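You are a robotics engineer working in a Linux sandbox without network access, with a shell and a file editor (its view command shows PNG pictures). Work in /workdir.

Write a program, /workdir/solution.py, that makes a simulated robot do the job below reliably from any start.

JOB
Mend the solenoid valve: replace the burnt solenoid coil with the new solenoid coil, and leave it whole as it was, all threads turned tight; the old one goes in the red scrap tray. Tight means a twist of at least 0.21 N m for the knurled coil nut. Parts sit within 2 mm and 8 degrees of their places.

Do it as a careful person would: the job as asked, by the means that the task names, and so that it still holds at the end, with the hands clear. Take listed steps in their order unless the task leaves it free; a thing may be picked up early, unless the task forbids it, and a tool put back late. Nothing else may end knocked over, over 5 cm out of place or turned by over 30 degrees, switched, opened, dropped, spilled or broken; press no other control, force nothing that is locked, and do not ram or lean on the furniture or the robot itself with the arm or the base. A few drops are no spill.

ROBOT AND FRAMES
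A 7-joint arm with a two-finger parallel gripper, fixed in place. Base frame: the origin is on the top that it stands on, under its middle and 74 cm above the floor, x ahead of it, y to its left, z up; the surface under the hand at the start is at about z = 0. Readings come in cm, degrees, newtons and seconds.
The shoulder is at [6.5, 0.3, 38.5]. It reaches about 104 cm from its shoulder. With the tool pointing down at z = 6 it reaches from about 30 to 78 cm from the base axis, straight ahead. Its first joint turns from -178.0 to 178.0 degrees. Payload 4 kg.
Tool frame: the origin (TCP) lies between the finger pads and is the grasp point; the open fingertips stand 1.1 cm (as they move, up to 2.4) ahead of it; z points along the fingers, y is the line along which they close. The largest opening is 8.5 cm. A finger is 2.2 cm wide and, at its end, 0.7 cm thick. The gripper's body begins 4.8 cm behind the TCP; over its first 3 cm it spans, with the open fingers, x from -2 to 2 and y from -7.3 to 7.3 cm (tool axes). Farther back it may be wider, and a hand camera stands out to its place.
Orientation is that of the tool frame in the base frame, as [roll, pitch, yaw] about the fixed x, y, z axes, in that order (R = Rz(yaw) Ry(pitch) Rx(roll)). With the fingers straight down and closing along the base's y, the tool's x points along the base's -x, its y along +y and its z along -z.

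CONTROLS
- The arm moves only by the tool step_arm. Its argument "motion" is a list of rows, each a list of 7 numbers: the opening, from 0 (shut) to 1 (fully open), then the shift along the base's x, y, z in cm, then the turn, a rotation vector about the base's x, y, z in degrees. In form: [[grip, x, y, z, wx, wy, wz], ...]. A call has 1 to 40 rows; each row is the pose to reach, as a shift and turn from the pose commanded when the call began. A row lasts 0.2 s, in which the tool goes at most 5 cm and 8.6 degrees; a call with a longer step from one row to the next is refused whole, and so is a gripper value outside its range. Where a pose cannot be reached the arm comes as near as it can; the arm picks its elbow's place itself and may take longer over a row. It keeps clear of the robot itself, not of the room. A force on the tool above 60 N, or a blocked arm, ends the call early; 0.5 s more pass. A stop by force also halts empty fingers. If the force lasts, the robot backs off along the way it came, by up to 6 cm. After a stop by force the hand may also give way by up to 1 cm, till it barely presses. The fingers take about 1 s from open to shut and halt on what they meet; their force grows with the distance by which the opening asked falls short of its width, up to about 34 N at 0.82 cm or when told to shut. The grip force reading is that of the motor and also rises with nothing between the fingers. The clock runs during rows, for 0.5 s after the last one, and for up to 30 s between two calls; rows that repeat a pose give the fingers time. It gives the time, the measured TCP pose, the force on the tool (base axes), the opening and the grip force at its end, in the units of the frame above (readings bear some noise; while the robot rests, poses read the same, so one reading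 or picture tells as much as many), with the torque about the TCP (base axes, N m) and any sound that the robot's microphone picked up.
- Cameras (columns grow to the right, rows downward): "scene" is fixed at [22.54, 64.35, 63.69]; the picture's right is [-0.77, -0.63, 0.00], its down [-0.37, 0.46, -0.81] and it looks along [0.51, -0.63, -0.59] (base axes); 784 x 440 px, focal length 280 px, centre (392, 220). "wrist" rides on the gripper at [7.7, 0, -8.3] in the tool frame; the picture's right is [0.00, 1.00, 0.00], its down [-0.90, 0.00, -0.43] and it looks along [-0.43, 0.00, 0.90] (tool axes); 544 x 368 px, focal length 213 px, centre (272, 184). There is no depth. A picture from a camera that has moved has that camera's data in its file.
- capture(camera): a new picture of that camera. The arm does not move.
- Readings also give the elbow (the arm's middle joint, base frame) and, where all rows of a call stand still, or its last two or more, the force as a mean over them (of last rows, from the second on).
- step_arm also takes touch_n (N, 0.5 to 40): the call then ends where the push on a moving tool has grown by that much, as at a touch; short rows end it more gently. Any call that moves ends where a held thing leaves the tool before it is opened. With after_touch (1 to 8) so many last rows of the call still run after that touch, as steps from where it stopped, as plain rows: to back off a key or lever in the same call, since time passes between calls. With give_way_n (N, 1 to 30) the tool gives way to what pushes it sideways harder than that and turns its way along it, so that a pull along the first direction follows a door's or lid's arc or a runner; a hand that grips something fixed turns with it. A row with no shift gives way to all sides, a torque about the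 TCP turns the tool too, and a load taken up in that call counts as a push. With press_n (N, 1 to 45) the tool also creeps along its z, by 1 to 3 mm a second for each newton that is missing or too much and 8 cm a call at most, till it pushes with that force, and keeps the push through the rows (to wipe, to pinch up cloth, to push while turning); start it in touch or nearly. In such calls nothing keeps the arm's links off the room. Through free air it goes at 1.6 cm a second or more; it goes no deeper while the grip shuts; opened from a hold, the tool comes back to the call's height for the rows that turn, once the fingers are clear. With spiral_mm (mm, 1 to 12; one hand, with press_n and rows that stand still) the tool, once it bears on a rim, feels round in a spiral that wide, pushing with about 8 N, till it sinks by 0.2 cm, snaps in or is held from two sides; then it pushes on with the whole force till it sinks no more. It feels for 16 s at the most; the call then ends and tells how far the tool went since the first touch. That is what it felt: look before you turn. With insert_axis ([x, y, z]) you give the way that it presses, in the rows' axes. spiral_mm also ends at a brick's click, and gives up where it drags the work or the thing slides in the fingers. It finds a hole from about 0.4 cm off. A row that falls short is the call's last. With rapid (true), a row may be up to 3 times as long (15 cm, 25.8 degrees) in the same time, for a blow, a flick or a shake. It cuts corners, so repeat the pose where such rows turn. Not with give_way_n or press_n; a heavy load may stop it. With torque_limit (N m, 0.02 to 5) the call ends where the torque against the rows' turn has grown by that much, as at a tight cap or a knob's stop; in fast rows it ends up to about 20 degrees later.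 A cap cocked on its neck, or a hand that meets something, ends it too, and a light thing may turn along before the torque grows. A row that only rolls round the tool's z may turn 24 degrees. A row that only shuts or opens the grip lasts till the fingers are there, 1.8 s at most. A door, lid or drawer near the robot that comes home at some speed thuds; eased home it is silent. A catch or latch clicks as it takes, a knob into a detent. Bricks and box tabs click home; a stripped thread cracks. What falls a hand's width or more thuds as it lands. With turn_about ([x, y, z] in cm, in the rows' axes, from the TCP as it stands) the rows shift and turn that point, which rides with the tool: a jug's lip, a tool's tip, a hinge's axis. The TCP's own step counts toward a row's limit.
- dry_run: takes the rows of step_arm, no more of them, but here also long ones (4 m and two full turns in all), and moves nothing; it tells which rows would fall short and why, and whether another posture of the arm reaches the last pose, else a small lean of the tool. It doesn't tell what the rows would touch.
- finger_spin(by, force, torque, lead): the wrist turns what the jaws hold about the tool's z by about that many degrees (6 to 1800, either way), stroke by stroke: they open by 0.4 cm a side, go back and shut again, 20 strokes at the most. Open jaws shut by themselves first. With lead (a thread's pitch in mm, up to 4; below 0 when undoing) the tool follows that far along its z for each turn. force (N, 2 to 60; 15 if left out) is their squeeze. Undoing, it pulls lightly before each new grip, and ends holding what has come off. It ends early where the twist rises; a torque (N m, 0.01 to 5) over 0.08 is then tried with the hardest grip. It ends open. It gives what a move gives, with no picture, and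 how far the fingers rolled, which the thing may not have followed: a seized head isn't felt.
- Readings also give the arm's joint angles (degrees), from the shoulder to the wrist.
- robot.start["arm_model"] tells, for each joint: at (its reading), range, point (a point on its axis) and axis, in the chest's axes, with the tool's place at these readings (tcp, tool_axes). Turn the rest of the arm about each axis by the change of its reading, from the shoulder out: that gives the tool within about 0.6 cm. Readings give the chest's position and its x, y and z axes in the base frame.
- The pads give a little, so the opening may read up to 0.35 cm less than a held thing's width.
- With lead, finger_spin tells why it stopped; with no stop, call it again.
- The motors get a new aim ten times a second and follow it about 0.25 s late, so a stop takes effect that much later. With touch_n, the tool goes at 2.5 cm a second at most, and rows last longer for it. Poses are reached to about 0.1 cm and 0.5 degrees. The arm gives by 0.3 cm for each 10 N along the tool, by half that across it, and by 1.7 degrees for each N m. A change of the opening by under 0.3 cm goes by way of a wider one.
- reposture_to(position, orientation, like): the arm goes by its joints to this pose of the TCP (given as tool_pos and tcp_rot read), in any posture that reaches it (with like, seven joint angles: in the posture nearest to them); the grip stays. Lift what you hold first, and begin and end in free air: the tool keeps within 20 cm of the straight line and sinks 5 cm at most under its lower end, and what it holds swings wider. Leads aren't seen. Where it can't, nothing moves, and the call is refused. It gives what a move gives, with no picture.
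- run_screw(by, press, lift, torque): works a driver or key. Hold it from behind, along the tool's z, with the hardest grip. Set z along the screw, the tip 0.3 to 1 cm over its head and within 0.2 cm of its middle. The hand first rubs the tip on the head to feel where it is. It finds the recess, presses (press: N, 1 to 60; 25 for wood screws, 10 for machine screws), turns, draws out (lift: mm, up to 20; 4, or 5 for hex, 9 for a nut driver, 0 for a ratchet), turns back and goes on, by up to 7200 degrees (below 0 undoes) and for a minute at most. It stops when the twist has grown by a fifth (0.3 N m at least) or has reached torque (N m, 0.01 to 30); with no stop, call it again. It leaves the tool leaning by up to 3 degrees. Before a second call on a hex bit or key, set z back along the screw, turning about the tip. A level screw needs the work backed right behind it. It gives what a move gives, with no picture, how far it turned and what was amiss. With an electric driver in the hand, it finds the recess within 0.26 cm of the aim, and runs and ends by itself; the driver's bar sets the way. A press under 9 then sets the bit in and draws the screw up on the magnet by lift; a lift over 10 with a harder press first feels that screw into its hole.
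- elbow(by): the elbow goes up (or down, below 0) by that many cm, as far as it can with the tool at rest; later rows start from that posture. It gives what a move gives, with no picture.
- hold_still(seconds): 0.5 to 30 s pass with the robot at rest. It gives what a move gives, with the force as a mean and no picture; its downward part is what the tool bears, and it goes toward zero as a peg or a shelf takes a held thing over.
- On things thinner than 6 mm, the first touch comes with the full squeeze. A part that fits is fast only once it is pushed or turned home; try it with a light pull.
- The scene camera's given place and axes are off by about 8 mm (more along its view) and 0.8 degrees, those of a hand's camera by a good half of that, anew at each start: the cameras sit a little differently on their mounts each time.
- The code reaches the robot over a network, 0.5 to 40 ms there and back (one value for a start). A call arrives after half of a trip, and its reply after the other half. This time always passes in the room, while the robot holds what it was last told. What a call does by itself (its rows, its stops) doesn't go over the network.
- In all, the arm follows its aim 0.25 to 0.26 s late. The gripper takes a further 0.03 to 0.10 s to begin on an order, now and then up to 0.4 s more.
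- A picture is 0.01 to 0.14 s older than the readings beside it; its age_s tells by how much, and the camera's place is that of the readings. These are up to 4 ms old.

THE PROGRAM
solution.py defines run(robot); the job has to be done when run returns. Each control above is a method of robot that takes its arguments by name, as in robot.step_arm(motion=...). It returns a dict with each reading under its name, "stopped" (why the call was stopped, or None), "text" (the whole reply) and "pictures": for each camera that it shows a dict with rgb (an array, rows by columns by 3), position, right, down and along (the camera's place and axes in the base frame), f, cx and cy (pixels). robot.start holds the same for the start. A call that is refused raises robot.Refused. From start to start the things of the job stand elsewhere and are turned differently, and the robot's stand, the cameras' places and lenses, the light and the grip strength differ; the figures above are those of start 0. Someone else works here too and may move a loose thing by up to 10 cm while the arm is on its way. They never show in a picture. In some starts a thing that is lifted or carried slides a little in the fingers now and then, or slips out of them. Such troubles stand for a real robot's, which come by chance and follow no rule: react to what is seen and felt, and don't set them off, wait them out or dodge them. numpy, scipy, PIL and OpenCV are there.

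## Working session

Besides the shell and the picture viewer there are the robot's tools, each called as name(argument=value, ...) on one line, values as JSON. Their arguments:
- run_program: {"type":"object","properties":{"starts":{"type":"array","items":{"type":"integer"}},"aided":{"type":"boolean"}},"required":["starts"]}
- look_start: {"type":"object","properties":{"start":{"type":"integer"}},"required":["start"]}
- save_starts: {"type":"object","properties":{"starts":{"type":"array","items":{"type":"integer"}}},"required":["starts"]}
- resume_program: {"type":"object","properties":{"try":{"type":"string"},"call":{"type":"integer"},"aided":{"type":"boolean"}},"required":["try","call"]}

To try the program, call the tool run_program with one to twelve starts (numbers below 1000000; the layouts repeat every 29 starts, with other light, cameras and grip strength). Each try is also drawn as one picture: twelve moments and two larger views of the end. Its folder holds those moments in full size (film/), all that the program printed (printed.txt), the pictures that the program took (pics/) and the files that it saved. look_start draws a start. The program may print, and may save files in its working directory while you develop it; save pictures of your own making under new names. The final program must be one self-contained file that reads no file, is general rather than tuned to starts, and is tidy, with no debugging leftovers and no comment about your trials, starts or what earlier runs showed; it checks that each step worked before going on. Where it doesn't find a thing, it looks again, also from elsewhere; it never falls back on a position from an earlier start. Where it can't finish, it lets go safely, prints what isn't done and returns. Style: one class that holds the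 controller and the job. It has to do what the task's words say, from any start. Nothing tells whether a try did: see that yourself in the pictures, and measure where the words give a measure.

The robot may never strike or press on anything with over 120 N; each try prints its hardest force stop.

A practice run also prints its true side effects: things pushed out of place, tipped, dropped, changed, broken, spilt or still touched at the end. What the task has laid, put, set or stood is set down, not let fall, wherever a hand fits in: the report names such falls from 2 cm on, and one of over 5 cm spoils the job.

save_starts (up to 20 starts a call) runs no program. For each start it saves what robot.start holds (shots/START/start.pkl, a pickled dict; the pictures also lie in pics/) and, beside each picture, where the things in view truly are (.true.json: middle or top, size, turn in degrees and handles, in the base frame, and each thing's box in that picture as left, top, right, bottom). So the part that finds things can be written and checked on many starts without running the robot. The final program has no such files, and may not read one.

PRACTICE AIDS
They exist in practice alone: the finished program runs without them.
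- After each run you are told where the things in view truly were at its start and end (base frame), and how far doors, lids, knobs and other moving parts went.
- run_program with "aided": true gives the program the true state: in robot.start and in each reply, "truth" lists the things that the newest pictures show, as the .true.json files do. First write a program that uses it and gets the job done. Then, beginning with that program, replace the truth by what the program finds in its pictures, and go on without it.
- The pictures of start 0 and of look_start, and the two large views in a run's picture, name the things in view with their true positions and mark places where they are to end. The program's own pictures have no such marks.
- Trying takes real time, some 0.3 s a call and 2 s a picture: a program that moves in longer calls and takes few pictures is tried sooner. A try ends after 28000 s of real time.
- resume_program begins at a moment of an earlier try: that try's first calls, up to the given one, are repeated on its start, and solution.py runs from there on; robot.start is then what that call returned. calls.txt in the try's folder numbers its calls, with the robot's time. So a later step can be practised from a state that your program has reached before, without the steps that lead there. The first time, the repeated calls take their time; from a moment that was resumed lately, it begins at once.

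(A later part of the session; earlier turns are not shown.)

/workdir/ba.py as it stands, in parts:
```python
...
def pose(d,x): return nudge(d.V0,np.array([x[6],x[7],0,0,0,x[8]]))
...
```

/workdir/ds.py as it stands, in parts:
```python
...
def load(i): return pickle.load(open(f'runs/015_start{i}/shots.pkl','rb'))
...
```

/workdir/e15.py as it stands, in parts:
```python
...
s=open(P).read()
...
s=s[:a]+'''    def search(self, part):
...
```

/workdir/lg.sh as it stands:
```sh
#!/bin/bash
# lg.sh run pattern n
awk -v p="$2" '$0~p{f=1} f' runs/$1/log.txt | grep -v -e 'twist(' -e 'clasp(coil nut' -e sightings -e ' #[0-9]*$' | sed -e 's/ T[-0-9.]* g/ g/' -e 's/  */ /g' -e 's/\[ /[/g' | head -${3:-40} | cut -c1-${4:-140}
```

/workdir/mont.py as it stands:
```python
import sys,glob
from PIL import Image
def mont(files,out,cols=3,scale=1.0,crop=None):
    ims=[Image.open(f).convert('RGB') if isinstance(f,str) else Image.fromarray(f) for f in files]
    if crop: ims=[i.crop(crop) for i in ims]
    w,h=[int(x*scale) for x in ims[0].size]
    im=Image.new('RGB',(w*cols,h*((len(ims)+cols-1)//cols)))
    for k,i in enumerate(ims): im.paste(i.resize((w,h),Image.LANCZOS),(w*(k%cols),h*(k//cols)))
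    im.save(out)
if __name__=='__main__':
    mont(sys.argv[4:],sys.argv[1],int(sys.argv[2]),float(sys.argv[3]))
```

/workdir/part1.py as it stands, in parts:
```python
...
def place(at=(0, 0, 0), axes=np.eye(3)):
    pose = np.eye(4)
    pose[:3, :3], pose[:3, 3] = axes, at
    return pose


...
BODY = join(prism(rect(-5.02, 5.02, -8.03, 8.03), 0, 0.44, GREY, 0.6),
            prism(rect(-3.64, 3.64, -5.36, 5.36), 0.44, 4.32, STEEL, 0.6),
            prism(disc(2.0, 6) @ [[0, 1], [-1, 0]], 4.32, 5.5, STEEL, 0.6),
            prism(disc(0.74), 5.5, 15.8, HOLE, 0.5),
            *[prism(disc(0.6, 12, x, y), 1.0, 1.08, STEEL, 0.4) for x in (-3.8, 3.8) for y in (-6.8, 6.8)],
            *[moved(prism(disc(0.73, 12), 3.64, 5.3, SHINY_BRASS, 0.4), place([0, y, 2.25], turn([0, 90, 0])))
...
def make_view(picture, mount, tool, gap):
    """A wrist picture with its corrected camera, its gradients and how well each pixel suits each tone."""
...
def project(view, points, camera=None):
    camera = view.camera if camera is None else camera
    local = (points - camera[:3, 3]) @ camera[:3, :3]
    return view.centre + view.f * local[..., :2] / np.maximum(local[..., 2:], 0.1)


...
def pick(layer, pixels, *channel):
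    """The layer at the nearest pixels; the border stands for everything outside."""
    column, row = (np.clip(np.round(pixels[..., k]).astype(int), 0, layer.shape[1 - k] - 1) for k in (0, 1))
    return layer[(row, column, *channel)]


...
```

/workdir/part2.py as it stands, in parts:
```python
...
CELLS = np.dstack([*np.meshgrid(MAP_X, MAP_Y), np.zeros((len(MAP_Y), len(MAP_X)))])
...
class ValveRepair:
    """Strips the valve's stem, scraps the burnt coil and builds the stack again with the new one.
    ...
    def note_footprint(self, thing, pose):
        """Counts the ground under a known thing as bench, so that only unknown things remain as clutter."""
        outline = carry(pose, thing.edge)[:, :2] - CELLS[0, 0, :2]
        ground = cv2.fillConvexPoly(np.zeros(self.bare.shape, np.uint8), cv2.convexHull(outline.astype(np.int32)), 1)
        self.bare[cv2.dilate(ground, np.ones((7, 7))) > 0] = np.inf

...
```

```bash
cd /workdir && ./lg.sh 060_start218 'DROP new' 50 190
```

```text
 367.1 DROP new coil [33.91 32.98 9.88]y26t138
 371.1 recover() -> 
 373.0 put_on(new coil) -> !!InterruptedError('the new coil slipped out of the fingers') 
 373.0 fetch(new coil) -> !!InterruptedError('the new coil slipped out of the fingers') 
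 373.0 find(new coil) -> [44.17 39.56 2.14]y-148t180
 373.0 look_at([35.4 34.36 7.73],36,None) -> view [30.68 31.37 35.97]y30t180 F[0.0, 0.4, 0.7] g5.14 0.2 q[58, 15, 9, 98, -3, 67, -18]
 373.0 overlook(44.13) -> [40.14 38.96 41.96]y44t180 F[-0.1, -1.0, 0.1] g5.14 0.2 q[53, 29, 9, 66, -4, 86, -1]
 385.1 close_look(new coil,[44.13 39.51 2.14]) -> q1.05/c0.93@[44.17 39.56 2.14]y-148t180 
 385.1 look_at([44.13 39.51 2.14],22) -> view [39.35 36.73 21.99]y30t180 F[0.1, 0.3, 0.8] g5.14 0.1 q[54, 36, 9, 92, -7, 52, -12]
 391.5 take(new coil) -> [44.17 39.48 7.17]y-148t180
 391.5 choose() -> [44.77 39.58 3.6 ]y2t150 
 398.4 move() -> False [44.89 39.77 3.46]y2t150 F[-0.4, 0.8, -0.3] g6.44 0.0 q[39, 78, 9, 45, -24, 85, -25]
 403.2 clasp(new coil) -> [44.91 39.61 3.56]y2t150 F[0.5, 0.0, 0.1] g4.19 43.4 q[39, 78, 9, 45, -24, 84, -25]
 404.7 move() -> False [44.82 39.51 8.59]y2t150 F[-0.2, -0.1, -1.1] g4.19 43.3 q[40, 72, 9, 48, -24, 87, -26]
 406.7 park() -> 
 406.7 gauge() -> True [43.95 39.5 7.14]y-146t179 grip [-0.04 -0.03 1.69]y144t30 gap 4.19
 406.7 choose() -> [47.82 29.81 3.98]y123t120 
 406.7 lower([47.82 29.81 3.98]y123t120) -> [47.82 29.79 10.21]y123t120 F[0.2, 0.5, -0.6] g5.94 0.2 q[-11, 79, -38, 74, -17, 63, 127]
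 406.7 move() -> False [44.82 39.56 17.58]y2t150 F[0.9, 0.0, -2.7] g4.19 43.1 q[39, 65, 8, 47, -23, 94, -29]
 417.6 move() -> True [47.85 29.89 4.08]y124t120 F[-0.6, 1.0, -0.4] g4.19 42.8 q[-10, 85, -36, 70, -16, 62, 131]
 424.4 find(new coil) -> [45.85 30.63 2.1 ]y34t90
 424.4 close_look(new coil,[47.04 31.08 3.2 ]) -> q1.02/c0.93@[45.85 30.63 2.1 ]y34t90 
 424.4 look_at([47.04 31.08 3.2 ],22) -> view [49.87 26.44 22.03]y124t180 F[0.5, 0.0, 0.9] g5.94 0.0 q[23, 39, -14, 88, 10, 54, 84]
 424.4 move() -> False [48. 29.9 21.96]y123t120 F[0.2, -0.4, -0.2] g5.94 0.0 q[-13, 67, -41, 78, -20, 68, 120]
 428.6 examine_ends(new coil,q1.02/c0.93@[45.85 30.63 2.1 ]y34t90) -> 
 428.6 look_at([55.47 16.61 2.1 ],22,-55.54) -> view [52.52 21.08 21.96]y-56t180 F[0.2, -0.2, 0.2] g5.94 0.0 q[44, 41, 34, 90, -26, 57, -58]
 436.6 look_at([36.23 44.64 2.1 ],22,124.46) -> view [39.3 40.2 21.84]y124t180 F[-0.1, -0.6, -0.5] g5.94 0.0 q[43, 40, -13, 86, 11, 55, 66]
 442.4 take(new coil) -> [45.85 30.66 7.12]y34t90
 442.4 choose() -> [43.92 33.43 3.14]y124t150 
 446.0 move() -> False [43.81 33.48 3.26]y124t150 F[-0.6, 0.8, 0.3] g6.46 0.0 q[60, 64, 4, 83, 32, 50, 42]
 450.8 clasp(new coil) -> [43.95 33.42 3.16]y124t150 F[0.0, -0.8, 1.2] g4.13 44.1 q[60, 64, 4, 84, 33, 49, 41]
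 452.3 move() -> False [43.92 33.44 8.19]y124t150 F[-0.1, -0.5, -2.9] g4.13 43.4 q[59, 58, 3, 85, 32, 53, 44]
 454.3 park() -> !!InterruptedError('the new coil slipped out of the fingers') 
 454.3 gauge() -> True [45.81 30.67 7.09]y33t90 grip [-2.36 -0.02 2.62]y81t120 gap 4.13
 454.3 choose() -> [47.62 30.1 5.56]y123t120 
 454.3 lower([47.62 30.1 5.56]y123t120) -> !!InterruptedError('the new coil slipped out of the fingers') [47.78 30. 17.63]y124t120 F[0.6, -0.1, 1.0] g0.0 27.3 q[-15, 74, -47, 77, -11, 64, 11
 454.3 move() -> False [43.86 33.49 17.55]y124t150 F[-0.3, 0.6, -1.9] g4.13 44.0 q[58, 49, 1, 85, 30, 62, 49]
 463.4 recover() -> 
 465.1 put_on(new coil) -> !!RuntimeError('the new coil is not to be found') 
 465.1 fetch(new coil) -> !!RuntimeError('the new coil is not to be found') 
 465.1 find(new coil) -> !!RuntimeError('the new coil is not to be found') [47.16 30.89 14.26]y53t2
 465.1 look_at([47.16 30.89 14.26],36,None) -> view [50.22 26.36 35.89]y124t180 F[-0.7, 0.1, 0.0] g5.15 0.1 q[12, 34, -33, 74, 18, 77, 79]
 465.1 move() -> False [47.78 29.97 35.97]y124t120 F[-0.5, 0.7, -0.6] g5.15 0.0 q[-17, 57, -53, 74, -17, 77, 105]
 469.7 look_at([61.16 30.89 14.26],34,0) -> view [55.58 30.86 34.06]y-0t180 F[0.8, 0.0, -1.0] g5.15 0.1 q[31, 41, -3, 59, 2, 80, -33]
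 475.5 look_at([54.16 43.01 14.26],34,60) -> view [51.41 38.24 33.88]y60t180 F[0.2, -0.6, -0.4] g5.15 0.1 q[33, 44, -16, 56, 11, 82, 14]
 480.5 look_at([40.16 43.01 14.26],34,120) -> view [42.87 38.22 34.04]y120t180 F[0.0, 0.3, -0.3] g5.15 0.2 q[29, 37, -31, 72, 19, 76, 60]
 486.3 look_at([33.16 30.89 14.26],34,180) -> view [38.75 30.85 33.92]y-180t180 F[0.4, 0.0, 0.5] g5.15 0.1 q[12, 30, -49, 90, 24, 70, 115]
 490.5 close_look(new coil,[30.23 45.97 3.45]) -> view 
 490.5 look_at([30.23 45.97 3.45],22) -> view [35.96 45.92 21.83]y180t180 F[-0.4, -0.3, -0.2] g5.15 0.1 q[36, 49, -41, 79, 33, 64, 99]
 495.4 look_at([40.16 18.76 14.26],34,240) -> view [43. 23.59 34.18]y-120t180 F[-0.3, 0.7, -0.2] g5.15 0.1 q[50, 22, 25, 94, -10, 67, -143]
```

```bash
cd /workdir && grep -n -e DROP -e '!!' runs/060_start212/log.txt | cut -c1-170 | head -40
```

```text
71: 205.8 take_off(sound coil) -> !!InterruptedError('the sound coil slipped out of the fingers') 
80: 222.4  park() -> !!InterruptedError('the sound coil slipped out of the fingers') 
84: 235.9 DROP sound coil [13.78 42.18 19.43]y111t141
151: 354.6 put_on(new coil) -> !!InterruptedError('the new coil slipped out of the fingers') 
152: 354.6  fetch(new coil) -> !!InterruptedError('the new coil slipped out of the fingers') 
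166: 370.4   park() -> !!InterruptedError('the new coil slipped out of the fingers') 
171: 388.6 DROP new coil [36.38 38.16 14.15]y47t118
173: 394.1 put_on(new coil) -> !!InterruptedError('the fingers missed the new coil') 
174: 394.1  fetch(new coil) -> !!InterruptedError('the fingers missed the new coil') 
184: 422.3   take(new coil) -> !!InterruptedError('the fingers missed the new coil') [40.81 41.93  2.14]y23t0
189: 436.4    clasp(new coil) -> !!InterruptedError('the fingers missed the new coil') [40.8  41.92  5.11]y23t180 F[0.3, 0.9, 0.5] T0.0 g6.38 0.1 q[54, 58, 7, 85, -10, 38
251: 523.7 put_on(sound coil) -> !!InterruptedError('the sound coil is no longer where it was') 
252: 523.7  fetch(sound coil) -> !!InterruptedError('the sound coil is no longer where it was') 
263: 536.5   take(sound coil) -> !!InterruptedError('the sound coil is no longer where it was') [ 4.45 55.26  3.01]y175t90
267: 545.6 put_on(sound coil) -> !!InterruptedError('the sound coil is no longer where it was') 
268: 545.6  fetch(sound coil) -> !!InterruptedError('the sound coil is no longer where it was') 
280: 559.3   take(sound coil) -> !!InterruptedError('the sound coil is no longer where it was') [ 4.46 55.26  3.01]y175t90
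284: 568.4 put_on(sound coil) -> !!InterruptedError('the sound coil is no longer where it was') 
285: 568.4  fetch(sound coil) -> !!InterruptedError('the sound coil is no longer where it was') 
297: 582.1   take(sound coil) -> !!InterruptedError('the sound coil is no longer where it was') [ 4.43 55.29  3.01]y175t90
301: 591.2 put_on(sound coil) -> !!InterruptedError('the sound coil is no longer where it was') 
302: 591.2  fetch(sound coil) -> !!InterruptedError('the sound coil is no longer where it was') 
314: 604.9   take(sound coil) -> !!InterruptedError('the sound coil is no longer where it was') [ 4.45 55.25  3.01]y175t90
318: 614.0 put_on(sound coil) -> !!InterruptedError('the sound coil is no longer where it was') 
319: 614.0  fetch(sound coil) -> !!InterruptedError('the sound coil is no longer where it was') 
331: 627.6   take(sound coil) -> !!InterruptedError('the sound coil is no longer where it was') [ 4.46 55.2   3.01]y175t90
```

```bash
cd /workdir && grep -n -e DROP -e '!!' runs/060_start214/log.txt | cut -c1-190 | head -50; echo; ./lg.sh 060_start214 'put_on.new coil' 100 200
```

```text
29:  52.7 take_off(coil nut) -> !!InterruptedError('the coil nut slipped out of the fingers') 
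65: 183.2  park() -> !!InterruptedError('the coil nut slipped out of the fingers') 
69: 199.0 DROP coil nut [51.9  30.11 19.38]y30t118
146: 325.6 put_on(new coil) -> !!InterruptedError('the new coil slipped out of the fingers') 
161: 341.3  slide_down(new coil) -> !!InterruptedError('the new coil slipped out of the fingers') 
162: 341.3   park() -> !!InterruptedError('the new coil slipped out of the fingers') 
166: 341.3    move() -> !!InterruptedError('the new coil slipped out of the fingers') [44.14 23.35 17.14]y55t180 F[-0.4, 0.7, 0.7] T0.01 g0.0 32.9 q[32, 36, 0, 105, 0, 39, 23]
168: 348.4 put_on(new coil) -> !!InterruptedError('the new coil slipped out of the fingers') 
169: 348.4  fetch(new coil) -> !!InterruptedError('the new coil slipped out of the fingers') 
190: 381.4   park() -> !!InterruptedError('the new coil slipped out of the fingers') 
194: 381.4    lower([23.08 39.36  3.24]y-168t165) -> !!InterruptedError('the new coil slipped out of the fingers') [23.04 39.38 12.51]y-168t165 F[0.5, 0.5, 0.8] T-0.01 g0.0 33.1 q[64, 40, -1
196: 391.9     move() -> !!InterruptedError('the new coil slipped out of the fingers') [23.04 39.38 12.51]y-168t165 F[0.5, 0.5, 0.8] T-0.01 g0.0 33.1 q[64, 40, -17, 117, 58, 29, 63]
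198: 400.5 put_on(new coil) -> !!InterruptedError('the new coil slipped out of the fingers') 
199: 400.5  fetch(new coil) -> !!InterruptedError('the new coil slipped out of the fingers') 
222: 443.6   park() -> !!InterruptedError('the new coil slipped out of the fingers') 
226: 443.6    lower([32.34 45.86  5.81]y160t120) -> !!InterruptedError('the new coil slipped out of the fingers') [31.05 44.01 23.94]y127t165 F[-0.2, 0.0, -0.1] T0.01 g0.0 32.8 q[62, 42, -10
227: 443.6     move() -> !!InterruptedError('the new coil slipped out of the fingers') [31.05 44.01 23.94]y127t165 F[-0.2, 0.0, -0.1] T0.01 g0.0 32.8 q[62, 42, -10, 80, 21, 68, 47]
229: 452.4 put_on(new coil) -> !!InterruptedError('the fingers met something on their way to the new coil') 
230: 452.4  fetch(new coil) -> !!InterruptedError('the fingers met something on their way to the new coil') 
245: 469.2   take(new coil) -> !!InterruptedError('the fingers met something on their way to the new coil') [29.41 33.48  2.1 ]y136t90
250: 479.7 put_on(new coil) -> !!InterruptedError('the fingers met something on their way to the new coil') 
251: 479.7  fetch(new coil) -> !!InterruptedError('the fingers met something on their way to the new coil') 
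267: 502.3   take(new coil) -> !!InterruptedError('the fingers met something on their way to the new coil') [29.58 33.33  2.1 ]y136t90
272: 511.9 put_on(new coil) -> !!InterruptedError('the fingers met something on their way to the new coil') 
273: 511.9  fetch(new coil) -> !!InterruptedError('the fingers met something on their way to the new coil') 
289: 538.6   take(new coil) -> !!InterruptedError('the fingers met something on their way to the new coil') [29.64 33.36  2.1 ]y134t90
294: 548.5 put_on(new coil) -> !!InterruptedError('the fingers met something on their way to the new coil') 
295: 548.5  fetch(new coil) -> !!InterruptedError('the fingers met something on their way to the new coil') 
311: 576.9   take(new coil) -> !!InterruptedError('the fingers met something on their way to the new coil') [29.63 33.39  2.1 ]y135t90
316: 589.4 put_on(new coil) -> !!InterruptedError('the fingers met something on their way to the new coil') 
317: 589.4  fetch(new coil) -> !!InterruptedError('the fingers met something on their way to the new coil') 
333: 611.7   take(new coil) -> !!InterruptedError('the fingers met something on their way to the new coil') [29.52 33.37  2.1 ]y136t90
338: 624.1 put_on(new coil) -> !!InterruptedError('the fingers met something on their way to the new coil') 
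339: 624.1  fetch(new coil) -> !!InterruptedError('the fingers met something on their way to the new coil') 
355: 646.2   take(new coil) -> !!InterruptedError('the fingers met something on their way to the new coil') [29.76 33.31  2.1 ]y134t90
360: 655.8 put_on(new coil) -> !!InterruptedError('the fingers met something on their way to the new coil') 
361: 655.8  fetch(new coil) -> !!InterruptedError('the fingers met something on their way to the new coil') 
377: 686.1   take(new coil) -> !!InterruptedError('the fingers met something on their way to the new coil') [29.68 33.23  2.1 ]y135t90

 325.6 put_on(new coil) -> !!InterruptedError('the new coil slipped out of the fingers') 
 325.6 fetch(new coil) -> 
 325.6 find(new coil) -> [44.15 23.35 2.14]y55t0
 325.6 close_look(new coil,[44.17 23.36 2.14]) -> q1.14/c0.96@[44.15 23.35 2.14]y55t0 
 325.6 look_at([44.17 23.36 2.14],22) -> view [39.04 22.25 22.19]y14t180 F[0.0, -0.5, 0.4] g5.88 0.0 q[42, 26, 11, 112, -7, 43, -12]
 328.8 take(new coil) -> [44.12 23.42 7.14]y55t0
 328.8 choose() -> [44.15 23.35 5.09]y55t180 
 333.1 move() -> False [44.31 23.49 5.11]y55t180 F[-0.6, 1.0, -0.3] g6.39 0.1 q[32, 51, 0, 106, -1, 23, 24]
 337.9 clasp(new coil) -> [44.15 23.41 5.16]y55t180 F[-0.2, -1.6, 2.7] g4.23 40.0 q[32, 51, 1, 106, -1, 23, 24]
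 339.4 move() -> False [44.12 23.42 10.16]y55t180 F[0.1, -1.1, -1.5] g4.23 40.0 q[32, 44, 0, 106, -1, 29, 24]
 341.3 gauge() -> True [44.11 23.41 7.14]y55t0 grip [-0.02 -0. 3.02]y-0t180 gap 4.23
 341.3 slide_down(new coil) -> !!InterruptedError('the new coil slipped out of the fingers') 
 341.3 park() -> !!InterruptedError('the new coil slipped out of the fingers') 
 341.3 gauge() -> True [44.11 23.41 7.11]y55t1 grip [-0.02 -0. 3.05]y-0t179 gap 4.23
 341.3 choose() -> [44.01 21.98 5.22]y-46t180 
 341.3 move() -> !!InterruptedError('the new coil slipped out of the fingers') [44.14 23.35 17.14]y55t180 F[-0.4, 0.7, 0.7] g0.0 32.9 q[32, 36, 0, 105, 0, 39, 23]
 346.7 recover() -> 
 348.4 put_on(new coil) -> !!InterruptedError('the new coil slipped out of the fingers') 
 348.4 fetch(new coil) -> !!InterruptedError('the new coil slipped out of the fingers') 
 348.4 find(new coil) -> [39.59 21.9 2.1 ]y123t90
 348.4 look_at([44.14 23.34 14.1 ],36,None) -> view [41.04 18.98 35.82]y55t180 F[0.2, -0.1, -0.1] g5.08 0.1 q[28, 15, 0, 98, 0, 67, 26]
 348.4 move() -> False [43.99 23.21 36.16]y55t180 F[1.1, -0.1, -0.5] g5.08 0.1 q[31, 21, -1, 89, 0, 70, 23]
 351.7 close_look(new coil,[39.5 22. 3.01]) -> q0.91/c0.85@[39.59 21.9 2.1 ]y123t90 
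 351.7 look_at([39.5 22. 3.01],22) -> view [36.3 17.57 22.18]y55t180 F[0.5, 0.3, -0.1] g5.08 0.1 q[30, 21, 0, 120, 0, 39, 25]
 356.1 examine_ends(new coil,q0.91/c0.85@[39.59 21.9 2.1 ]y123t90) -> 
 356.1 look_at([53.84 31.19 2.1 ],22,33.10) -> view [49.46 28.21 22. ]y33t180 F[0.2, 0.0, -0.4] g5.08 0.0 q[36, 39, 5, 87, -4, 54, 4]
 360.3 look_at([25.35 12.62 2.1 ],22,-146.90) -> view [30.68 12.85 21.89]y-177t180 F[0.3, -0.6, 0.0] g5.08 0.1 q[-4, 19, -39, 131, 21, 35, 132]
 365.1 take(new coil) -> [39.44 21.82 7.13]y124t90
 365.1 choose() -> [42.09 23.53 3.26]y33t165 
 372.1 move() -> False [42.04 23.36 3.28]y33t165 F[-0.4, -0.1, -0.3] g6.36 0.1 q[35, 58, 4, 93, -4, 44, 4]
 378.0 clasp(new coil) -> [42.04 23.53 3.25]y33t165 F[0.0, -0.3, -0.4] g4.21 39.8 q[35, 58, 4, 92, -5, 45, 4]
 379.5 move() -> False [41.99 23.46 8.29]y33t165 F[0.1, 0.0, -2.7] g4.21 39.7 q[36, 52, 4, 93, -4, 50, 3]
 381.4 park() -> !!InterruptedError('the new coil slipped out of the fingers') 
 381.4 gauge() -> True [39.48 21.82 7.18]y125t91 grip [-2.6 0.02 1.86]y-100t74 gap 4.21
 381.4 choose() -> [23.08 39.36 3.24]y-168t165 
 381.4 lower([23.08 39.36 3.24]y-168t165) -> !!InterruptedError('the new coil slipped out of the fingers') [23.04 39.38 12.51]y-168t165 F[0.5, 0.5, 0.8] g0.0 33.1 q[64, 40, -17, 117, 58, 29, 63]
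 381.4 move() -> False [42.08 23.5 23.49]y33t165 F[0.4, 0.1, -2.9] g4.21 39.5 q[36, 38, 4, 88, -2, 69, 2]
 391.9 move() -> !!InterruptedError('the new coil slipped out of the fingers') [23.04 39.38 12.51]y-168t165 F[0.5, 0.5, 0.8] g0.0 33.1 q[64, 40, -17, 117, 58, 29, 63]
 399.0 recover() -> 
 400.5 put_on(new coil) -> !!InterruptedError('the new coil slipped out of the fingers') 
 400.5 fetch(new coil) -> !!InterruptedError('the new coil slipped out of the fingers') 
 400.5 find(new coil) -> [32.8 41.71 2.1 ]y-143t90
 400.5 look_at([25.97 40.02 11.4 ],36,None) -> view [31.45 41.11 36.03]y-168t180 F[0.0, -0.2, 0.5] g5.17 0.0 q[35, 31, -38, 80, 19, 76, 118]
 400.5 move() -> False [22.91 39.47 36.09]y-168t165 F[0.4, -0.3, 0.7] g5.17 0.1 q[48, 18, -38, 100, 28, 64, 96]
 404.2 close_look(new coil,[32.72 41.64 2.1 ]) -> q1.00/c0.84@[32.8 41.71 2.1 ]y-143t90 
 404.2 look_at([32.72 41.64 2.1 ],22) -> view [38.08 43.1 21.93]y-168t180 F[0.5, -0.8, 0.9] g5.17 0.0 q[36, 45, -32, 82, 26, 60, 120]
 409.6 examine_ends(new coil,q1.00/c0.84@[32.8 41.71 2.1 ]y-143t90) -> 
 409.6 look_at([43.01 28.12 2.1 ],22,-53.10) -> view [39.69 32.49 21.95]y-53t180 F[-0.9, -0.3, -0.4] g5.17 0.0 q[65, 36, 32, 99, -24, 52, -76]
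 419.0 look_at([22.59 55.3 2.1 ],22,126.90) -> view [25.35 47.55 22.11]y157t180 F[-1.0, 0.3, -0.7] g5.17 0.0 q[54, 41, -23, 88, 18, 56, 74]
 425.5 take(new coil) -> [32.76 41.66 7.16]y-143t90
 425.5 choose() -> [31.01 44.09 3.26]y127t165 
 425.5 move() -> False [25.35 47.46 23.55]y157t180 F[0.1, -0.6, 0.8] g6.46 0.1 q[54, 40, -24, 87, 18, 58, 75]
 428.8 move() -> False [31.11 44.07 9.38]y127t165 F[-0.5, -0.1, -0.3] g6.46 0.0 q[64, 54, -8, 85, 24, 51, 41]
 435.4 move() -> False [31.05 44.03 3.36]y127t165 F[-0.4, -1.0, -0.4] g6.46 0.0 q[65, 61, -5, 85, 25, 45, 40]
 440.1 clasp(new coil) -> [31.03 44.04 3.26]y127t165 F[0.7, -1.1, 1.0] g4.09 40.4 q[65, 61, -5, 85, 25, 45, 40]
 441.6 move() -> False [30.95 44.04 8.33]y127t165 F[-0.1, -1.1, -2.2] g4.09 40.1 q[64, 55, -7, 86, 24, 50, 41]
 443.6 park() -> !!InterruptedError('the new coil slipped out of the fingers') 
 443.6 gauge() -> True [32.78 41.66 7.14]y-143t90 grip [-2.6 0.02 1.92]y-85t105 gap 4.09
 443.6 choose() -> [32.34 45.86 5.81]y160t120 
 443.6 lower([32.34 45.86 5.81]y160t120) -> !!InterruptedError('the new coil slipped out of the fingers') [31.05 44.01 23.94]y127t165 F[-0.2, 0.0, -0.1] g0.0 32.8 q[62, 42, -10, 80, 21, 68, 47]
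 443.6 move() -> !!InterruptedError('the new coil slipped out of the fingers') [31.05 44.01 23.94]y127t165 F[-0.2, 0.0, -0.1] g0.0 32.8 q[62, 42, -10, 80, 21, 68, 47]
 450.9 recover() -> 
 452.4 put_on(new coil) -> !!InterruptedError('the fingers met something on their way to the new coil') 
 452.4 fetch(new coil) -> !!InterruptedError('the fingers met something on their way to the new coil') 
 452.4 find(new coil) -> [29.45 33.42 2.1 ]y135t90
 452.4 look_at([32.88 41.62 22.76],36,None) -> view [36.25 37.17 35.77]y127t180 F[0.1, 0.0, 0.9] g5.1 0.1 q[40, 27, -16, 82, 8, 72, 70]
 452.4 move() -> False [31.02 44.08 36.03]y127t165 F[0.4, -0.7, -0.1] g5.1 0.2 q[62, 35, -12, 69, 19, 86, 52]
 455.7 close_look(new coil,[30.27 32.86 2.1 ]) -> q0.99/c0.96@[29.45 33.42 2.1 ]y135t90 
 455.7 look_at([30.27 32.86 2.1 ],22) -> view [33.74 28.54 22.03]y127t180 F[-0.1, 0.6, -0.1] g5.1 0.1 q[35, 27, -14, 111, 9, 43, 73]
 460.9 examine_ends(new coil,q0.99/c0.96@[29.45 33.42 2.1 ]y135t90) -> 
 460.9 look_at([17.53 21.3 2.1 ],22,-134.53) -> view [22.66 22.81 22.12]y-164t180 F[-0.4, 0.4, -0.5] g5.1 0.0 q[24, 19, -36, 131, 19, 36, 121]
 465.8 look_at([41.37 45.54 2.1 ],22,45.47) -> view [42.87 40.02 21.84]y106t180 F[0.5, 0.1, -0.2] g5.1 0.1 q[43, 42, -7, 80, 6, 58, 54]
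 469.2 take(new coil) -> !!InterruptedError('the fingers met something on their way to the new coil') [29.41 33.48 2.1 ]y136t90
 469.2 choose() -> [31.21 35.87 3.57]y39t152 
 474.4 move() -> True [31.07 35.75 4.93]y40t152 F[-0.2, 0.8, 1.2] g6.4 0.4 q[76, 63, 17, 85, 2, 57, -24]
 478.8 recover() -> 
 479.7 put_on(new coil) -> !!InterruptedError('the fingers met something on their way to the new coil') 
 479.7 fetch(new coil) -> !!InterruptedError('the fingers met something on their way to the new coil') 
 479.7 find(new coil) -> [29.55 33.27 2.1 ]y135t90
 479.7 seen_on_stem(new coil) -> False [29.41 33.48 2.1 ]y136t90
 479.7 move() -> False [31.28 35.81 21.97]y40t152 F[0.4, -0.8, 0.2] g6.4 0.0 q[76, 46, 18, 83, 6, 75, -21]
 485.4 move() -> False [36.71 31.15 23.41]y-45t180 F[-0.3, -0.2, 0.5] g6.4 0.1 q[70, 32, 36, 104, -23, 52, -69]
 489.3 close_look(new coil,[29.41 33.48 2.1 ]) -> q0.99/c0.96@[29.55 33.27 2.1 ]y135t90 
 489.3 look_at([29.41 33.48 2.1 ],22) -> view [23.88 33.48 21.81]y-1t180 F[0.0, -1.1, 0.1] g6.4 0.0 q[78, 25, 22, 116, -14, 41, -48]
 492.8 examine_ends(new coil,q0.99/c0.96@[29.55 33.27 2.1 ]y135t90) -> 
 492.8 look_at([41.64 45.21 2.1 ],22,44.64) -> view [37.54 41.29 22.1 ]y45t180 F[-0.7, -0.1, -0.7] g6.4 0.1 q[59, 39, 10, 87, -8, 55, -2]
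 497.4 look_at([17.45 21.32 2.1 ],22,-135.36) -> view [22.89 22.83 21.98]y-165t180 F[0.1, 0.1, -0.5] g6.4 0.0 q[26, 19, -34, 130, 18, 36, 122]
 502.3 take(new coil) -> !!InterruptedError('the fingers met something on their way to the new coil') [29.58 33.33 2.1 ]y136t90
 502.3 choose() -> [30.95 35.33 3.39]y-135t156 
 506.5 move() -> True [31.03 35.35 4.74]y-135t156 F[-0.9, -0.2, 2.1] g6.4 1.1 q[59, 58, -17, 100, 53, 48, 110]
 511.0 recover() -> 
 511.9 put_on(new coil) -> !!InterruptedError('the fingers met something on their way to the new coil') 
 511.9 fetch(new coil) -> !!InterruptedError('the fingers met something on their way to the new coil') 
 511.9 find(new coil) -> [29.53 33.25 2.1 ]y135t90
 511.9 seen_on_stem(new coil) -> False [29.58 33.33 2.1 ]y136t90
 511.9 move() -> False [31.03 35.18 22.05]y-135t156 F[0.3, -0.2, -0.8] g6.4 0.1 q[52, 39, -27, 98, 41, 66, 125]
 522.0 move() -> False [36.9 31.26 23.49]y-46t180 F[-0.2, 0.2, -0.6] g6.4 0.1 q[68, 32, 33, 103, -21, 52, -71]
 526.0 close_look(new coil,[29.58 33.33 2.1 ]) -> q0.96/c0.95@[29.53 33.25 2.1 ]y135t90 
 526.0 look_at([29.58 33.33 2.1 ],22) -> view [24.06 33.32 22.02]y-0t180 F[-1.2, -0.4, -0.9] g6.4 0.2 q[76, 25, 20, 115, -12, 42, -49]
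 529.4 examine_ends(new coil,q0.96/c0.95@[29.53 33.25 2.1 ]y135t90) -> 
```

```bash
cd /workdir && sed -n 251,360p runs/060_start212/log.txt | sed -e 's/  */ /g' | cut -c1-170 | head -120
```

```text
 523.7 put_on(sound coil) -> !!InterruptedError('the sound coil is no longer where it was') 
 523.7 fetch(sound coil) -> !!InterruptedError('the sound coil is no longer where it was') 
 523.7 find(sound coil) -> [ 4.45 55.26 3.01]y175t90
 523.7 close_look(sound coil,[ 4.28 55.23 2.1 ]) -> q0.92/c0.89@[ 4.45 55.26 3.01]y175t90 
 523.7 look_at([ 4.28 55.23 2.1 ],22) -> view [ 9.6 55.28 22.07]y-180t180 F[0.0, 0.0, 0.1] T0.01 g5.88 0.1 q[69, 47, -32, 78, 26, 62, 76]
 525.9 #46
 525.9 sightings(view,sound coil,[ 4.28 55.23 2.1 ]) -> ([ 4.39 55.22 2.1 ],[ 4.36 55.23 2.1 ]) 
 525.9 examine_ends(sound coil,q0.92/c0.89@[ 4.45 55.26 3.01]y175t90) -> 
 525.9 look_at([-11.07 48.32 3.01],22,-155.92) -> view [-5.95 50.52 21.87]y-156t180 F[0.0, -0.1, 0.4] T-0.04 g5.88 0.0 q[82, 45, -38, 86, 30, 59, 77]
 530.8 #47
 530.8 look_at([19.97 62.2 3.01],22,24.08) -> view [15.04 59.9 22.11]y24t180 F[-0.5, -0.3, -0.6] T0.0 g5.88 0.0 q[85, 49, 8, 65, -6, 66, -53]
 536.5 #48
 536.5 take(sound coil) -> !!InterruptedError('the sound coil is no longer where it was') [ 4.45 55.26 3.01]y175t90
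 536.5 choose() -> [ 3.48 54.83 4.05]y-156t150 
 544.5 #49
 544.5 recover() -> 
 545.6 put_on(sound coil) -> !!InterruptedError('the sound coil is no longer where it was') 
 545.6 fetch(sound coil) -> !!InterruptedError('the sound coil is no longer where it was') 
 545.6 find(sound coil) -> [ 4.46 55.26 3.01]y175t90
 545.6 close_look(sound coil,[ 4.45 55.26 3.01]) -> q0.93/c0.89@[ 4.46 55.26 3.01]y175t90 
 545.6 look_at([ 4.45 55.26 3.01],22) -> view [ 9.5 57.26 21.85]y-156t180 F[-0.1, 0.0, 0.1] T-0.01 g6.4 0.1 q[70, 50, -33, 73, 28, 65, 99]
 545.6 move() -> False [ 3.31 54.97 21.98]y-156t150 F[1.3, 0.3, 0.8] T0.01 g6.4 0.1 q[99, 43, -16, 90, 50, 59, 62]
 548.9 #50
 548.9 sightings(view,sound coil,[ 4.45 55.26 3.01]) -> ([ 4.36 55.23 2.1 ],[ 4.37 55.17 2.1 ]) 
 548.9 examine_ends(sound coil,q0.93/c0.89@[ 4.46 55.26 3.01]y175t90) -> 
 548.9 look_at([-11.06 48.32 3.01],22,-155.90) -> view [-6. 50.66 22.04]y-156t180 F[0.2, 0.5, -0.4] T0.02 g6.4 0.0 q[84, 44, -33, 86, 26, 58, 80]
 553.6 #51
 553.6 look_at([19.97 62.2 3.01],22,24.10) -> view [15.12 60.11 21.98]y24t180 F[0.8, 0.3, 0.3] T0.0 g6.4 0.1 q[87, 50, 12, 65, -10, 66, -51]
 559.3 #52
 559.3 take(sound coil) -> !!InterruptedError('the sound coil is no longer where it was') [ 4.46 55.26 3.01]y175t90
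 559.3 choose() -> [ 3.49 54.83 4.05]y-156t150 
 567.3 #53
 567.3 recover() -> 
 568.4 put_on(sound coil) -> !!InterruptedError('the sound coil is no longer where it was') 
 568.4 fetch(sound coil) -> !!InterruptedError('the sound coil is no longer where it was') 
 568.4 find(sound coil) -> [ 4.43 55.29 3.01]y175t90
 568.4 close_look(sound coil,[ 4.46 55.26 3.01]) -> q0.92/c0.88@[ 4.43 55.29 3.01]y175t90 
 568.4 look_at([ 4.46 55.26 3.01],22) -> view [ 9.31 57.7 21.88]y-156t180 F[-0.5, 0.1, -0.1] T-0.01 g6.4 0.0 q[72, 49, -29, 72, 24, 65, 101]
 568.4 move() -> False [ 3.65 54.77 22.06]y-156t150 F[0.0, -0.3, 0.2] T0.01 g6.4 0.1 q[101, 42, -12, 90, 47, 56, 64]
 571.7 #54
 571.7 sightings(view,sound coil,[ 4.46 55.26 3.01]) -> ([ 4.31 55.19 2.1 ],[ 4.33 55.25 2.1 ]) 
 571.7 examine_ends(sound coil,q0.92/c0.88@[ 4.43 55.29 3.01]y175t90) -> 
 571.7 look_at([-11.13 48.45 3.01],22,-156.27) -> view [-6.02 50.46 22.1 ]y-156t180 F[0.0, 0.3, 0.3] T0.0 g6.4 0.1 q[86, 43, -30, 86, 24, 58, 82]
 576.4 #55
 576.4 look_at([19.99 62.13 3.01],22,23.73) -> view [14.94 60.09 22.01]y24t180 F[1.1, -0.9, -0.2] T0.0 g6.4 0.0 q[89, 50, 16, 65, -13, 67, -49]
 582.1 #56
 582.1 take(sound coil) -> !!InterruptedError('the sound coil is no longer where it was') [ 4.43 55.29 3.01]y175t90
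 582.1 choose() -> [ 3.46 54.87 4.05]y-156t150 
 590.1 #57
 590.1 recover() -> 
 591.2 put_on(sound coil) -> !!InterruptedError('the sound coil is no longer where it was') 
 591.2 fetch(sound coil) -> !!InterruptedError('the sound coil is no longer where it was') 
 591.2 find(sound coil) -> [ 4.45 55.25 3.01]y175t90
 591.2 close_look(sound coil,[ 4.43 55.29 3.01]) -> q0.91/c0.88@[ 4.45 55.25 3.01]y175t90 
 591.2 look_at([ 4.43 55.29 3.01],22) -> view [ 9.47 57.47 21.86]y-156t180 F[0.3, 0.0, 0.8] T0.01 g6.4 0.0 q[74, 48, -26, 73, 21, 64, 102]
 591.2 move() -> False [ 3.45 54.95 21.92]y-156t150 F[0.7, 0.1, 0.3] T-0.03 g6.4 0.0 q[103, 43, -9, 90, 46, 56, 65]
 594.5 #58
 594.5 sightings(view,sound coil,[ 4.43 55.29 3.01]) -> ([ 4.35 55.27 2.1 ],[ 4.3 55.29 2.1 ]) 
 594.5 examine_ends(sound coil,q0.91/c0.88@[ 4.45 55.25 3.01]y175t90) -> 
 594.5 look_at([-11.05 48.26 3.01],22,-155.73) -> view [-5.87 50.41 22. ]y-156t180 F[0.8, -1.0, -0.1] T0.03 g6.4 0.0 q[87, 42, -27, 86, 21, 57, 84]
 599.2 #59
 599.2 look_at([19.94 62.23 3.01],22,24.27) -> view [14.79 60.01 22.17]y25t180 F[1.1, 0.3, 0.4] T0.0 g6.4 0.1 q[90, 50, 18, 65, -15, 68, -47]
 604.9 #60
 604.9 take(sound coil) -> !!InterruptedError('the sound coil is no longer where it was') [ 4.45 55.25 3.01]y175t90
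 604.9 choose() -> [ 3.49 54.81 4.05]y-156t150 
 613.0 #61
 613.0 recover() -> 
 614.0 put_on(sound coil) -> !!InterruptedError('the sound coil is no longer where it was') 
 614.0 fetch(sound coil) -> !!InterruptedError('the sound coil is no longer where it was') 
 614.0 find(sound coil) -> [ 4.46 55.2 3.01]y175t90
 614.0 close_look(sound coil,[ 4.45 55.25 3.01]) -> q0.91/c0.88@[ 4.46 55.2 3.01]y175t90 
 614.0 look_at([ 4.45 55.25 3.01],22) -> view [ 9.49 57.35 22.01]y-156t180 F[0.2, 0.1, -0.3] T0.01 g6.4 0.0 q[74, 48, -24, 73, 20, 63, 104]
 614.0 move() -> False [ 3.57 55.02 21.91]y-156t150 F[0.2, 0.3, -0.1] T0.01 g6.4 0.0 q[104, 42, -7, 90, 44, 54, 67]
 617.3 #62
 617.3 sightings(view,sound coil,[ 4.45 55.25 3.01]) -> ([ 4.36 55.24 2.1 ],[ 4.37 55.21 2.1 ]) 
 617.3 examine_ends(sound coil,q0.91/c0.88@[ 4.46 55.2 3.01]y175t90) -> 
 617.3 look_at([-11.04 48.22 3.01],22,-155.77) -> view [-6.01 50.35 22.02]y-155t180 F[-0.3, -0.4, -0.4] T0.02 g6.4 0.0 q[89, 41, -24, 86, 19, 56, 86]
 621.9 #63
 621.9 look_at([19.96 62.17 3.01],22,24.23) -> view [14.8 59.84 21.93]y24t180 F[0.2, 0.1, 0.4] T-0.01 g6.4 0.1 q[92, 50, 22, 66, -18, 67, -46]
 627.6 #64
 627.6 take(sound coil) -> !!InterruptedError('the sound coil is no longer where it was') [ 4.46 55.2 3.01]y175t90
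 627.6 choose() -> [ 5.42 55.63 4.05]y24t150 
 631.0 #65
 631.0 recover() -> 
 632.0 put_on(sound coil) -> 
 632.0 fetch(sound coil) -> 
 632.0 find(sound coil) -> [ 4.28 55.28 2.1 ]y24t90
 632.0 close_look(sound coil,[ 4.46 55.2 3.01]) -> q1.07/c0.95@[ 4.28 55.28 2.1 ]y24t90 
 632.0 look_at([ 4.46 55.2 3.01],22) -> view [-0.67 52.9 21.76]y24t180 F[-0.6, -0.1, 0.0] T0.05 g6.4 0.0 q[110, 42, 22, 84, -17, 58, -59]
 632.0 move() -> False [ 5.39 55.65 22.06]y24t150 F[-0.4, 0.4, -0.1] T0.01 g6.4 0.1 q[82, 56, 11, 59, -32, 87, -42]
 635.4 #66
 635.4 sightings(view,sound coil,[ 4.46 55.2 3.01]) -> ([ 4.28 55.29 2.1 ],[ 4.28 55.21 2.1 ]) 
 635.4 examine_ends(sound coil,q1.07/c0.95@[ 4.28 55.28 2.1 ]y24t90) -> 
 635.4 look_at([-2.69 70.79 2.1 ],22,114.19) -> view [-0.41 65.71 21.76]y114t180 F[0.4, 0.6, -0.2] T0.01 g6.4 0.1 q[96, 58, 0, 47, 0, 75, 19]
 641.2 #67
 641.2 look_at([11.24 39.78 2.1 ],22,-65.81) -> view [ 9.06 44.84 22.21]y-66t180 F[0.2, 0.1, -1.0] T0.01 g6.4 0.0 q[100, 32, 20, 102, -14, 48, -139]
 647.5 #68
 647.5 take(sound coil) -> [ 4.28 55.26 7.27]y24t90
 647.5 choose() -> [ 5.5 52.56 3.26]y-66t165 
 650.9 #69
 650.9 move() -> False [ 5.52 52.51 3.18]y-66t165 F[0.1, 0.1, 0.1] T-0.01 g6.4 0.0 q[84, 55, -4, 105, -34, 8, -119]
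 655.7 clasp(sound coil) -> [ 5.52 52.52 3.19]y-66t165 F[-0.2, 0.0, 0.4] T-0.02 g4.04 33.1 q[85, 55, -2, 104, -34, 9, -119]
 657.2 move() -> False [ 5.5 52.54 8.37]y-66t165 F[0.4, 0.4, -3.0] T-0.03 g4.04 33.7 q[88, 48, 3, 105, -33, 16, -121]
 659.1 park() -> 
 659.1 gauge() -> True [ 4.22 55.39 7.17]y26t90 grip [-2.72 0. 1.95]y-87t104 gap 4.04
 659.1 #70
 659.1 choose() -> [-0.69 55.09 5.95]y-164t120 
 659.1 lower([-0.69 55.09 5.95]y-164t120) -> [-0.67 55.09 11.7 ]y-164t120 F[-0.2, -0.3, 0.3] T0.0 g5.74 0.0 q[53, 97, -78, 50, 28, 86, 103]
 659.1 move() -> False [ 5.57 52.57 10.42]y-66t165 F[-0.2, 0.0, -1.8] T0.03 g4.04 33.9 q[89, 46, 5, 105, -33, 19, -122]
 671.5 move() -> True [-0.66 55.12 5.85]y-164t120 F[-0.5, -0.4, -0.5] T0.01 g4.04 33.6 q[54, 102, -77, 46, 30, 85, 108]
```

```bash
cd /workdir && cat pv.py; echo ----; cat pv2.py; echo ----; cat offp.py; echo ----; cat r1048b.py; echo ----; cat slipstat.py; echo ---; cat ed.py
```

```text
from offp import *
import sys
run=sys.argv[1]; P=pics(run); a,b=int(sys.argv[2]),int(sys.argv[3])
ims=[]
for n,j in P.items():
    if a<=n<=b:
        t=tool_of(j); az,lean=swing_and_lean(t)
        print(n,t[:3,3],f'az{az:.0f} lean{np.linalg.norm(lean):.0f} pitch{np.degrees(np.arcsin(np.clip(t[2,0],-1,1))):.0f}')
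        im=j['rgb'].copy(); cv2.putText(im,str(n),(8,30),0,1,(0,255,255),2); ims.append(im)
mont(ims,sys.argv[4],4,0.7)
----
from offp import *
import sys
run=sys.argv[1]; P=pics(run); a,b=int(sys.argv[2]),int(sys.argv[3]); ims=[]
for n,j in P.items():
    if a<=n<=b:
        im=j['rgb'][20:280,130:414].copy(); cv2.putText(im,str(n),(8,30),0,1,(0,255,255),2); ims.append(im)
mont(ims,sys.argv[4],6,1.0)
----
from off import *
import glob,json,PIL.Image as I
CAM=place([7.7,0,-8.3],np.array([[0,1,0],[-.903,0,-.43],[-.43,0,.903]]).T)
def pic_of(f):
    j=json.load(open(f)); j['rgb']=np.array(I.open(f[:-4]+'png').convert('RGB')); return j
def tool_of(j): return place(j['position'],np.array([j['right'],j['down'],j['along']]).T)@np.linalg.inv(CAM)
def pics(run): return {int(f.split('/')[-1][:3]):pic_of(f) for f in sorted(glob.glob(f'runs/{run}/pics/*_wrist.json'))}
----
from offp import *
from r1046 import rebuild
import time
job,V=rebuild('058_start1048',60,[52.3,-15.6,0],-135)
job.new.pose=raised(job.valve,7.65); job.spacer.pose=raised(job.valve,10.25); job.upper.pose=raised(job.valve,12.85)
nut=job.nut; nut.fell=True
for y in (0,0.92,2,3.3,5):
  for flip in (np.eye(4),TOPSY):
    nut.pose=place(carry(job.valve,np.array([6.55,y,0.85])))@flip; job.note_footprint(NUT,nut.pose); ob=job.obstacles(nut); out=[]
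    for A in ((0,),(0,-.6,.6)):
        t=time.time(); options=[(cost + 2 * abs(aside), place(aside * np.cross(UP, pose[:3, 1])) @ pose) for cost, pose in job.grasps(nut) for aside in A]
        p=job.choose(options,5.2,ob)
        out.append(f'{carry(np.linalg.inv(job.valve),p[:3,3])} az{wrap(swing_and_lean(p)[0]+135):.0f} pitch{np.degrees(np.arcsin(p[2,0])):.0f} room {job.room([raised(p,r) for r in (0,2,5,9)],5.2,ob):.2f} fine {job.room([raised(p,r) for r in np.arange(0,5,.3)],5.2,ob):.2f} {time.time()-t:.1f}s')
    print(y,int(tilt(nut.pose)),' | '.join(out))
----
import re,glob,pickle,numpy as np
np.set_printoptions(precision=0,suppress=True)
ind=lambda l: len(l[7:])-len(l[7:].lstrip())
rows=[]
for f in sorted(glob.glob('runs/0[2-9]*/log.txt')):
    L=[l for l in open(f).read().split('\n') if l]
    for i,l in enumerate(L):
        if 'slipped out' in l and not (i+1<len(L) and 'slipped out' in L[i+1] and ind(L[i+1])>ind(l)):
            chain=[]; d=99; j=i
            while j>=0 and d>0:
                if ind(L[j])<d and '(' in L[j]: d=ind(L[j]); chain.append(L[j][7:].strip().split('(')[0])
                j-=1
            k=i+1
            while k<len(L) and ind(L[k])>ind(l) and 'DROP' not in L[k]: k+=1
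            if any('DROP' in x or 'BIND' in x for x in L[i:k+1]): continue
            if any('slipped out' in x for x in L[i+1:k]): continue
            part=re.search(r'the ([a-z ]+) slipped',l)[1]
            rec=next((x for x in L[i:] if 'recover' in x),None)
            nxt=next((x for x in L[i+1:] if f'find({part})' in x),'')
            m=re.search(r'\[([-\d. ]+)\]y-?\d+t(\d+)',nxt)
            shot=next((int(x.split('#')[1]) for x in L[i+1:] if re.search(r' #\d+$',x)),None)
            rows.append((f.split('/')[1],part,'>'.join(chain[::-1]),shot,np.array(m[1].split(),float) if m and '!!' not in nxt else None,m[2] if m else ''))
cache={}
for run,part,chain,shot,p,t in rows:
    try:
        if run not in cache: cache={run:pickle.load(open(f'runs/{run}/shots.pkl','rb'))}
        q=cache[run][shot]['poses'][part][:3,3]
    except Exception: continue
    print(run[:3],run[9:],part,chain,'z%.0f'%q[2], 'LOST' if p is None else 'went %.0f t%s z%.0f'%(np.linalg.norm((p-q)[:2]),t,p[2]))
---
import re
def sub(path, old, new):
    s=open(path).read()
    assert s.count(old)==1,(s.count(old),old[:70])
    open(path,'w').write(s.replace(old,new))
def subdef(path, name, new, indent='    '):
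    s=open(path).read()
    m=re.search(rf'^{indent}def {name}\(.*?(?=^{indent}def |^{indent}# ---|^{indent}@|^def |^# ---|^class |\Z)',s,re.S|re.M)
    tail=m.group(0)[len(m.group(0).rstrip('\n')):]
    open(path,'w').write(s[:m.start()]+new.strip('\n')+tail+s[m.end():])
```

```bash
cd /workdir && cat off.py; cat > sh.py <<'E'
from off import *
import pickle
def shots(run): return pickle.load(open(f'runs/{run}/shots.pkl','rb'))
def job_at(run,n,S=None):
    """job as it was at picture n of a dev run"""
    S=S or shots(run); s=S[n]
    job=ValveRepair(Bag(start={'tool_pos':s['p'],'tcp_rot':Rotation.from_matrix(s['R']).as_euler('xyz',degrees=True),'finger_gap':s['gap'],'joint angles':[0]*7}))
    job.mount,job.valve=s['mount'],s['valve']
    for p in job.parts+[job.tray]: p.pose=s['poses'][p.name]
    for t in S[:n+1]:
        v=make_view(t['pic'],t['mount'],place(t['p'],t['R']),t['gap']); px=project(v,CELLS)
        job.in_sight+=pick(v.free,px); job.bare+=pick(v.bench,px)
    job.note_footprint(BODY,job.valve)
    for p in job.parts+[job.tray]:
        if p.pose is not None and p.pose[2,3]<5: job.note_footprint(p.model,p.pose)
    return job,S
def vw(s): return make_view(s['pic'],s['mount'],place(s['p'],s['R']),s['gap'])
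E
cat > t46.py <<'E'
from sh import *
S=shots('060_start212'); T=shots('060_start214')
ims=[S[n]['pic']['rgb'] for n in (46,47,48,49,66)]+[T[n]['pic']['rgb'] for n in (len(T)-1,len(T)-4,len(T)-3)]
mont(ims,'pv1.png',4,0.9)
E
python t46.py
```

```text
import pickle, numpy as np
exec(open('part1.py').read()+open('part2.py').read())
np.set_printoptions(precision=2, suppress=True, linewidth=200)
from mont import mont
def shots(run): return pickle.load(open(f'runs/{run}/shots.pkl','rb'))
def view_of(x): return make_view(x['pic'],x['mount'],place(x['p'],x['R']),x['gap'])
def job_at(S,n,bench=True):
    job=ValveRepair(Bag(start=None)); x=S[n]; job.mount=x['mount']; job.valve=x['valve']
    for p in job.parts+[job.tray]:
        p.pose=x['poses'][p.name]
    if bench:
        for y in S[:n+1]:
            v=view_of(y); px=project(v,CELLS); job.bare+=pick(v.bench,px); job.in_sight+=pick(v.free,px)
    job.note_footprint(BODY,job.valve)
    for p in job.parts+[job.tray]:
        if p.pose is not None and p.pose[2,3]<5: job.note_footprint(p.model,p.pose)
    return job,view_of(x)
def show(m): return f'q{m.quality:.2f} c{m.colour:.2f} e{m.evidence:.0f} {m.pose[:3,3]} y{bearing(m.pose[:3,0]):.0f} t{tilt(m.pose):.0f}'
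def draw(view, items, size=400, pad=8):
    P = np.vstack([edges_seen(view, m, pose)[1] for m, pose in items])
    c = (P.min(0) + P.max(0)) / 2; h = (P.max(0) - P.min(0)).max() / 2 + pad
    s = size / (2*h)
    M = np.array([[s, 0, -(c[0]-h) * s], [0, s, -(c[1]-h) * s]])
    im = cv2.warpAffine(view.image.clip(0,255).astype(np.uint8), M, (size,size), flags=cv2.INTER_CUBIC)
    for p in P @ M[:, :2].T + M[:, 2]: cv2.circle(im, tuple(np.round(p).astype(int)), 1, (0, 255, 0), -1)
    return im
```

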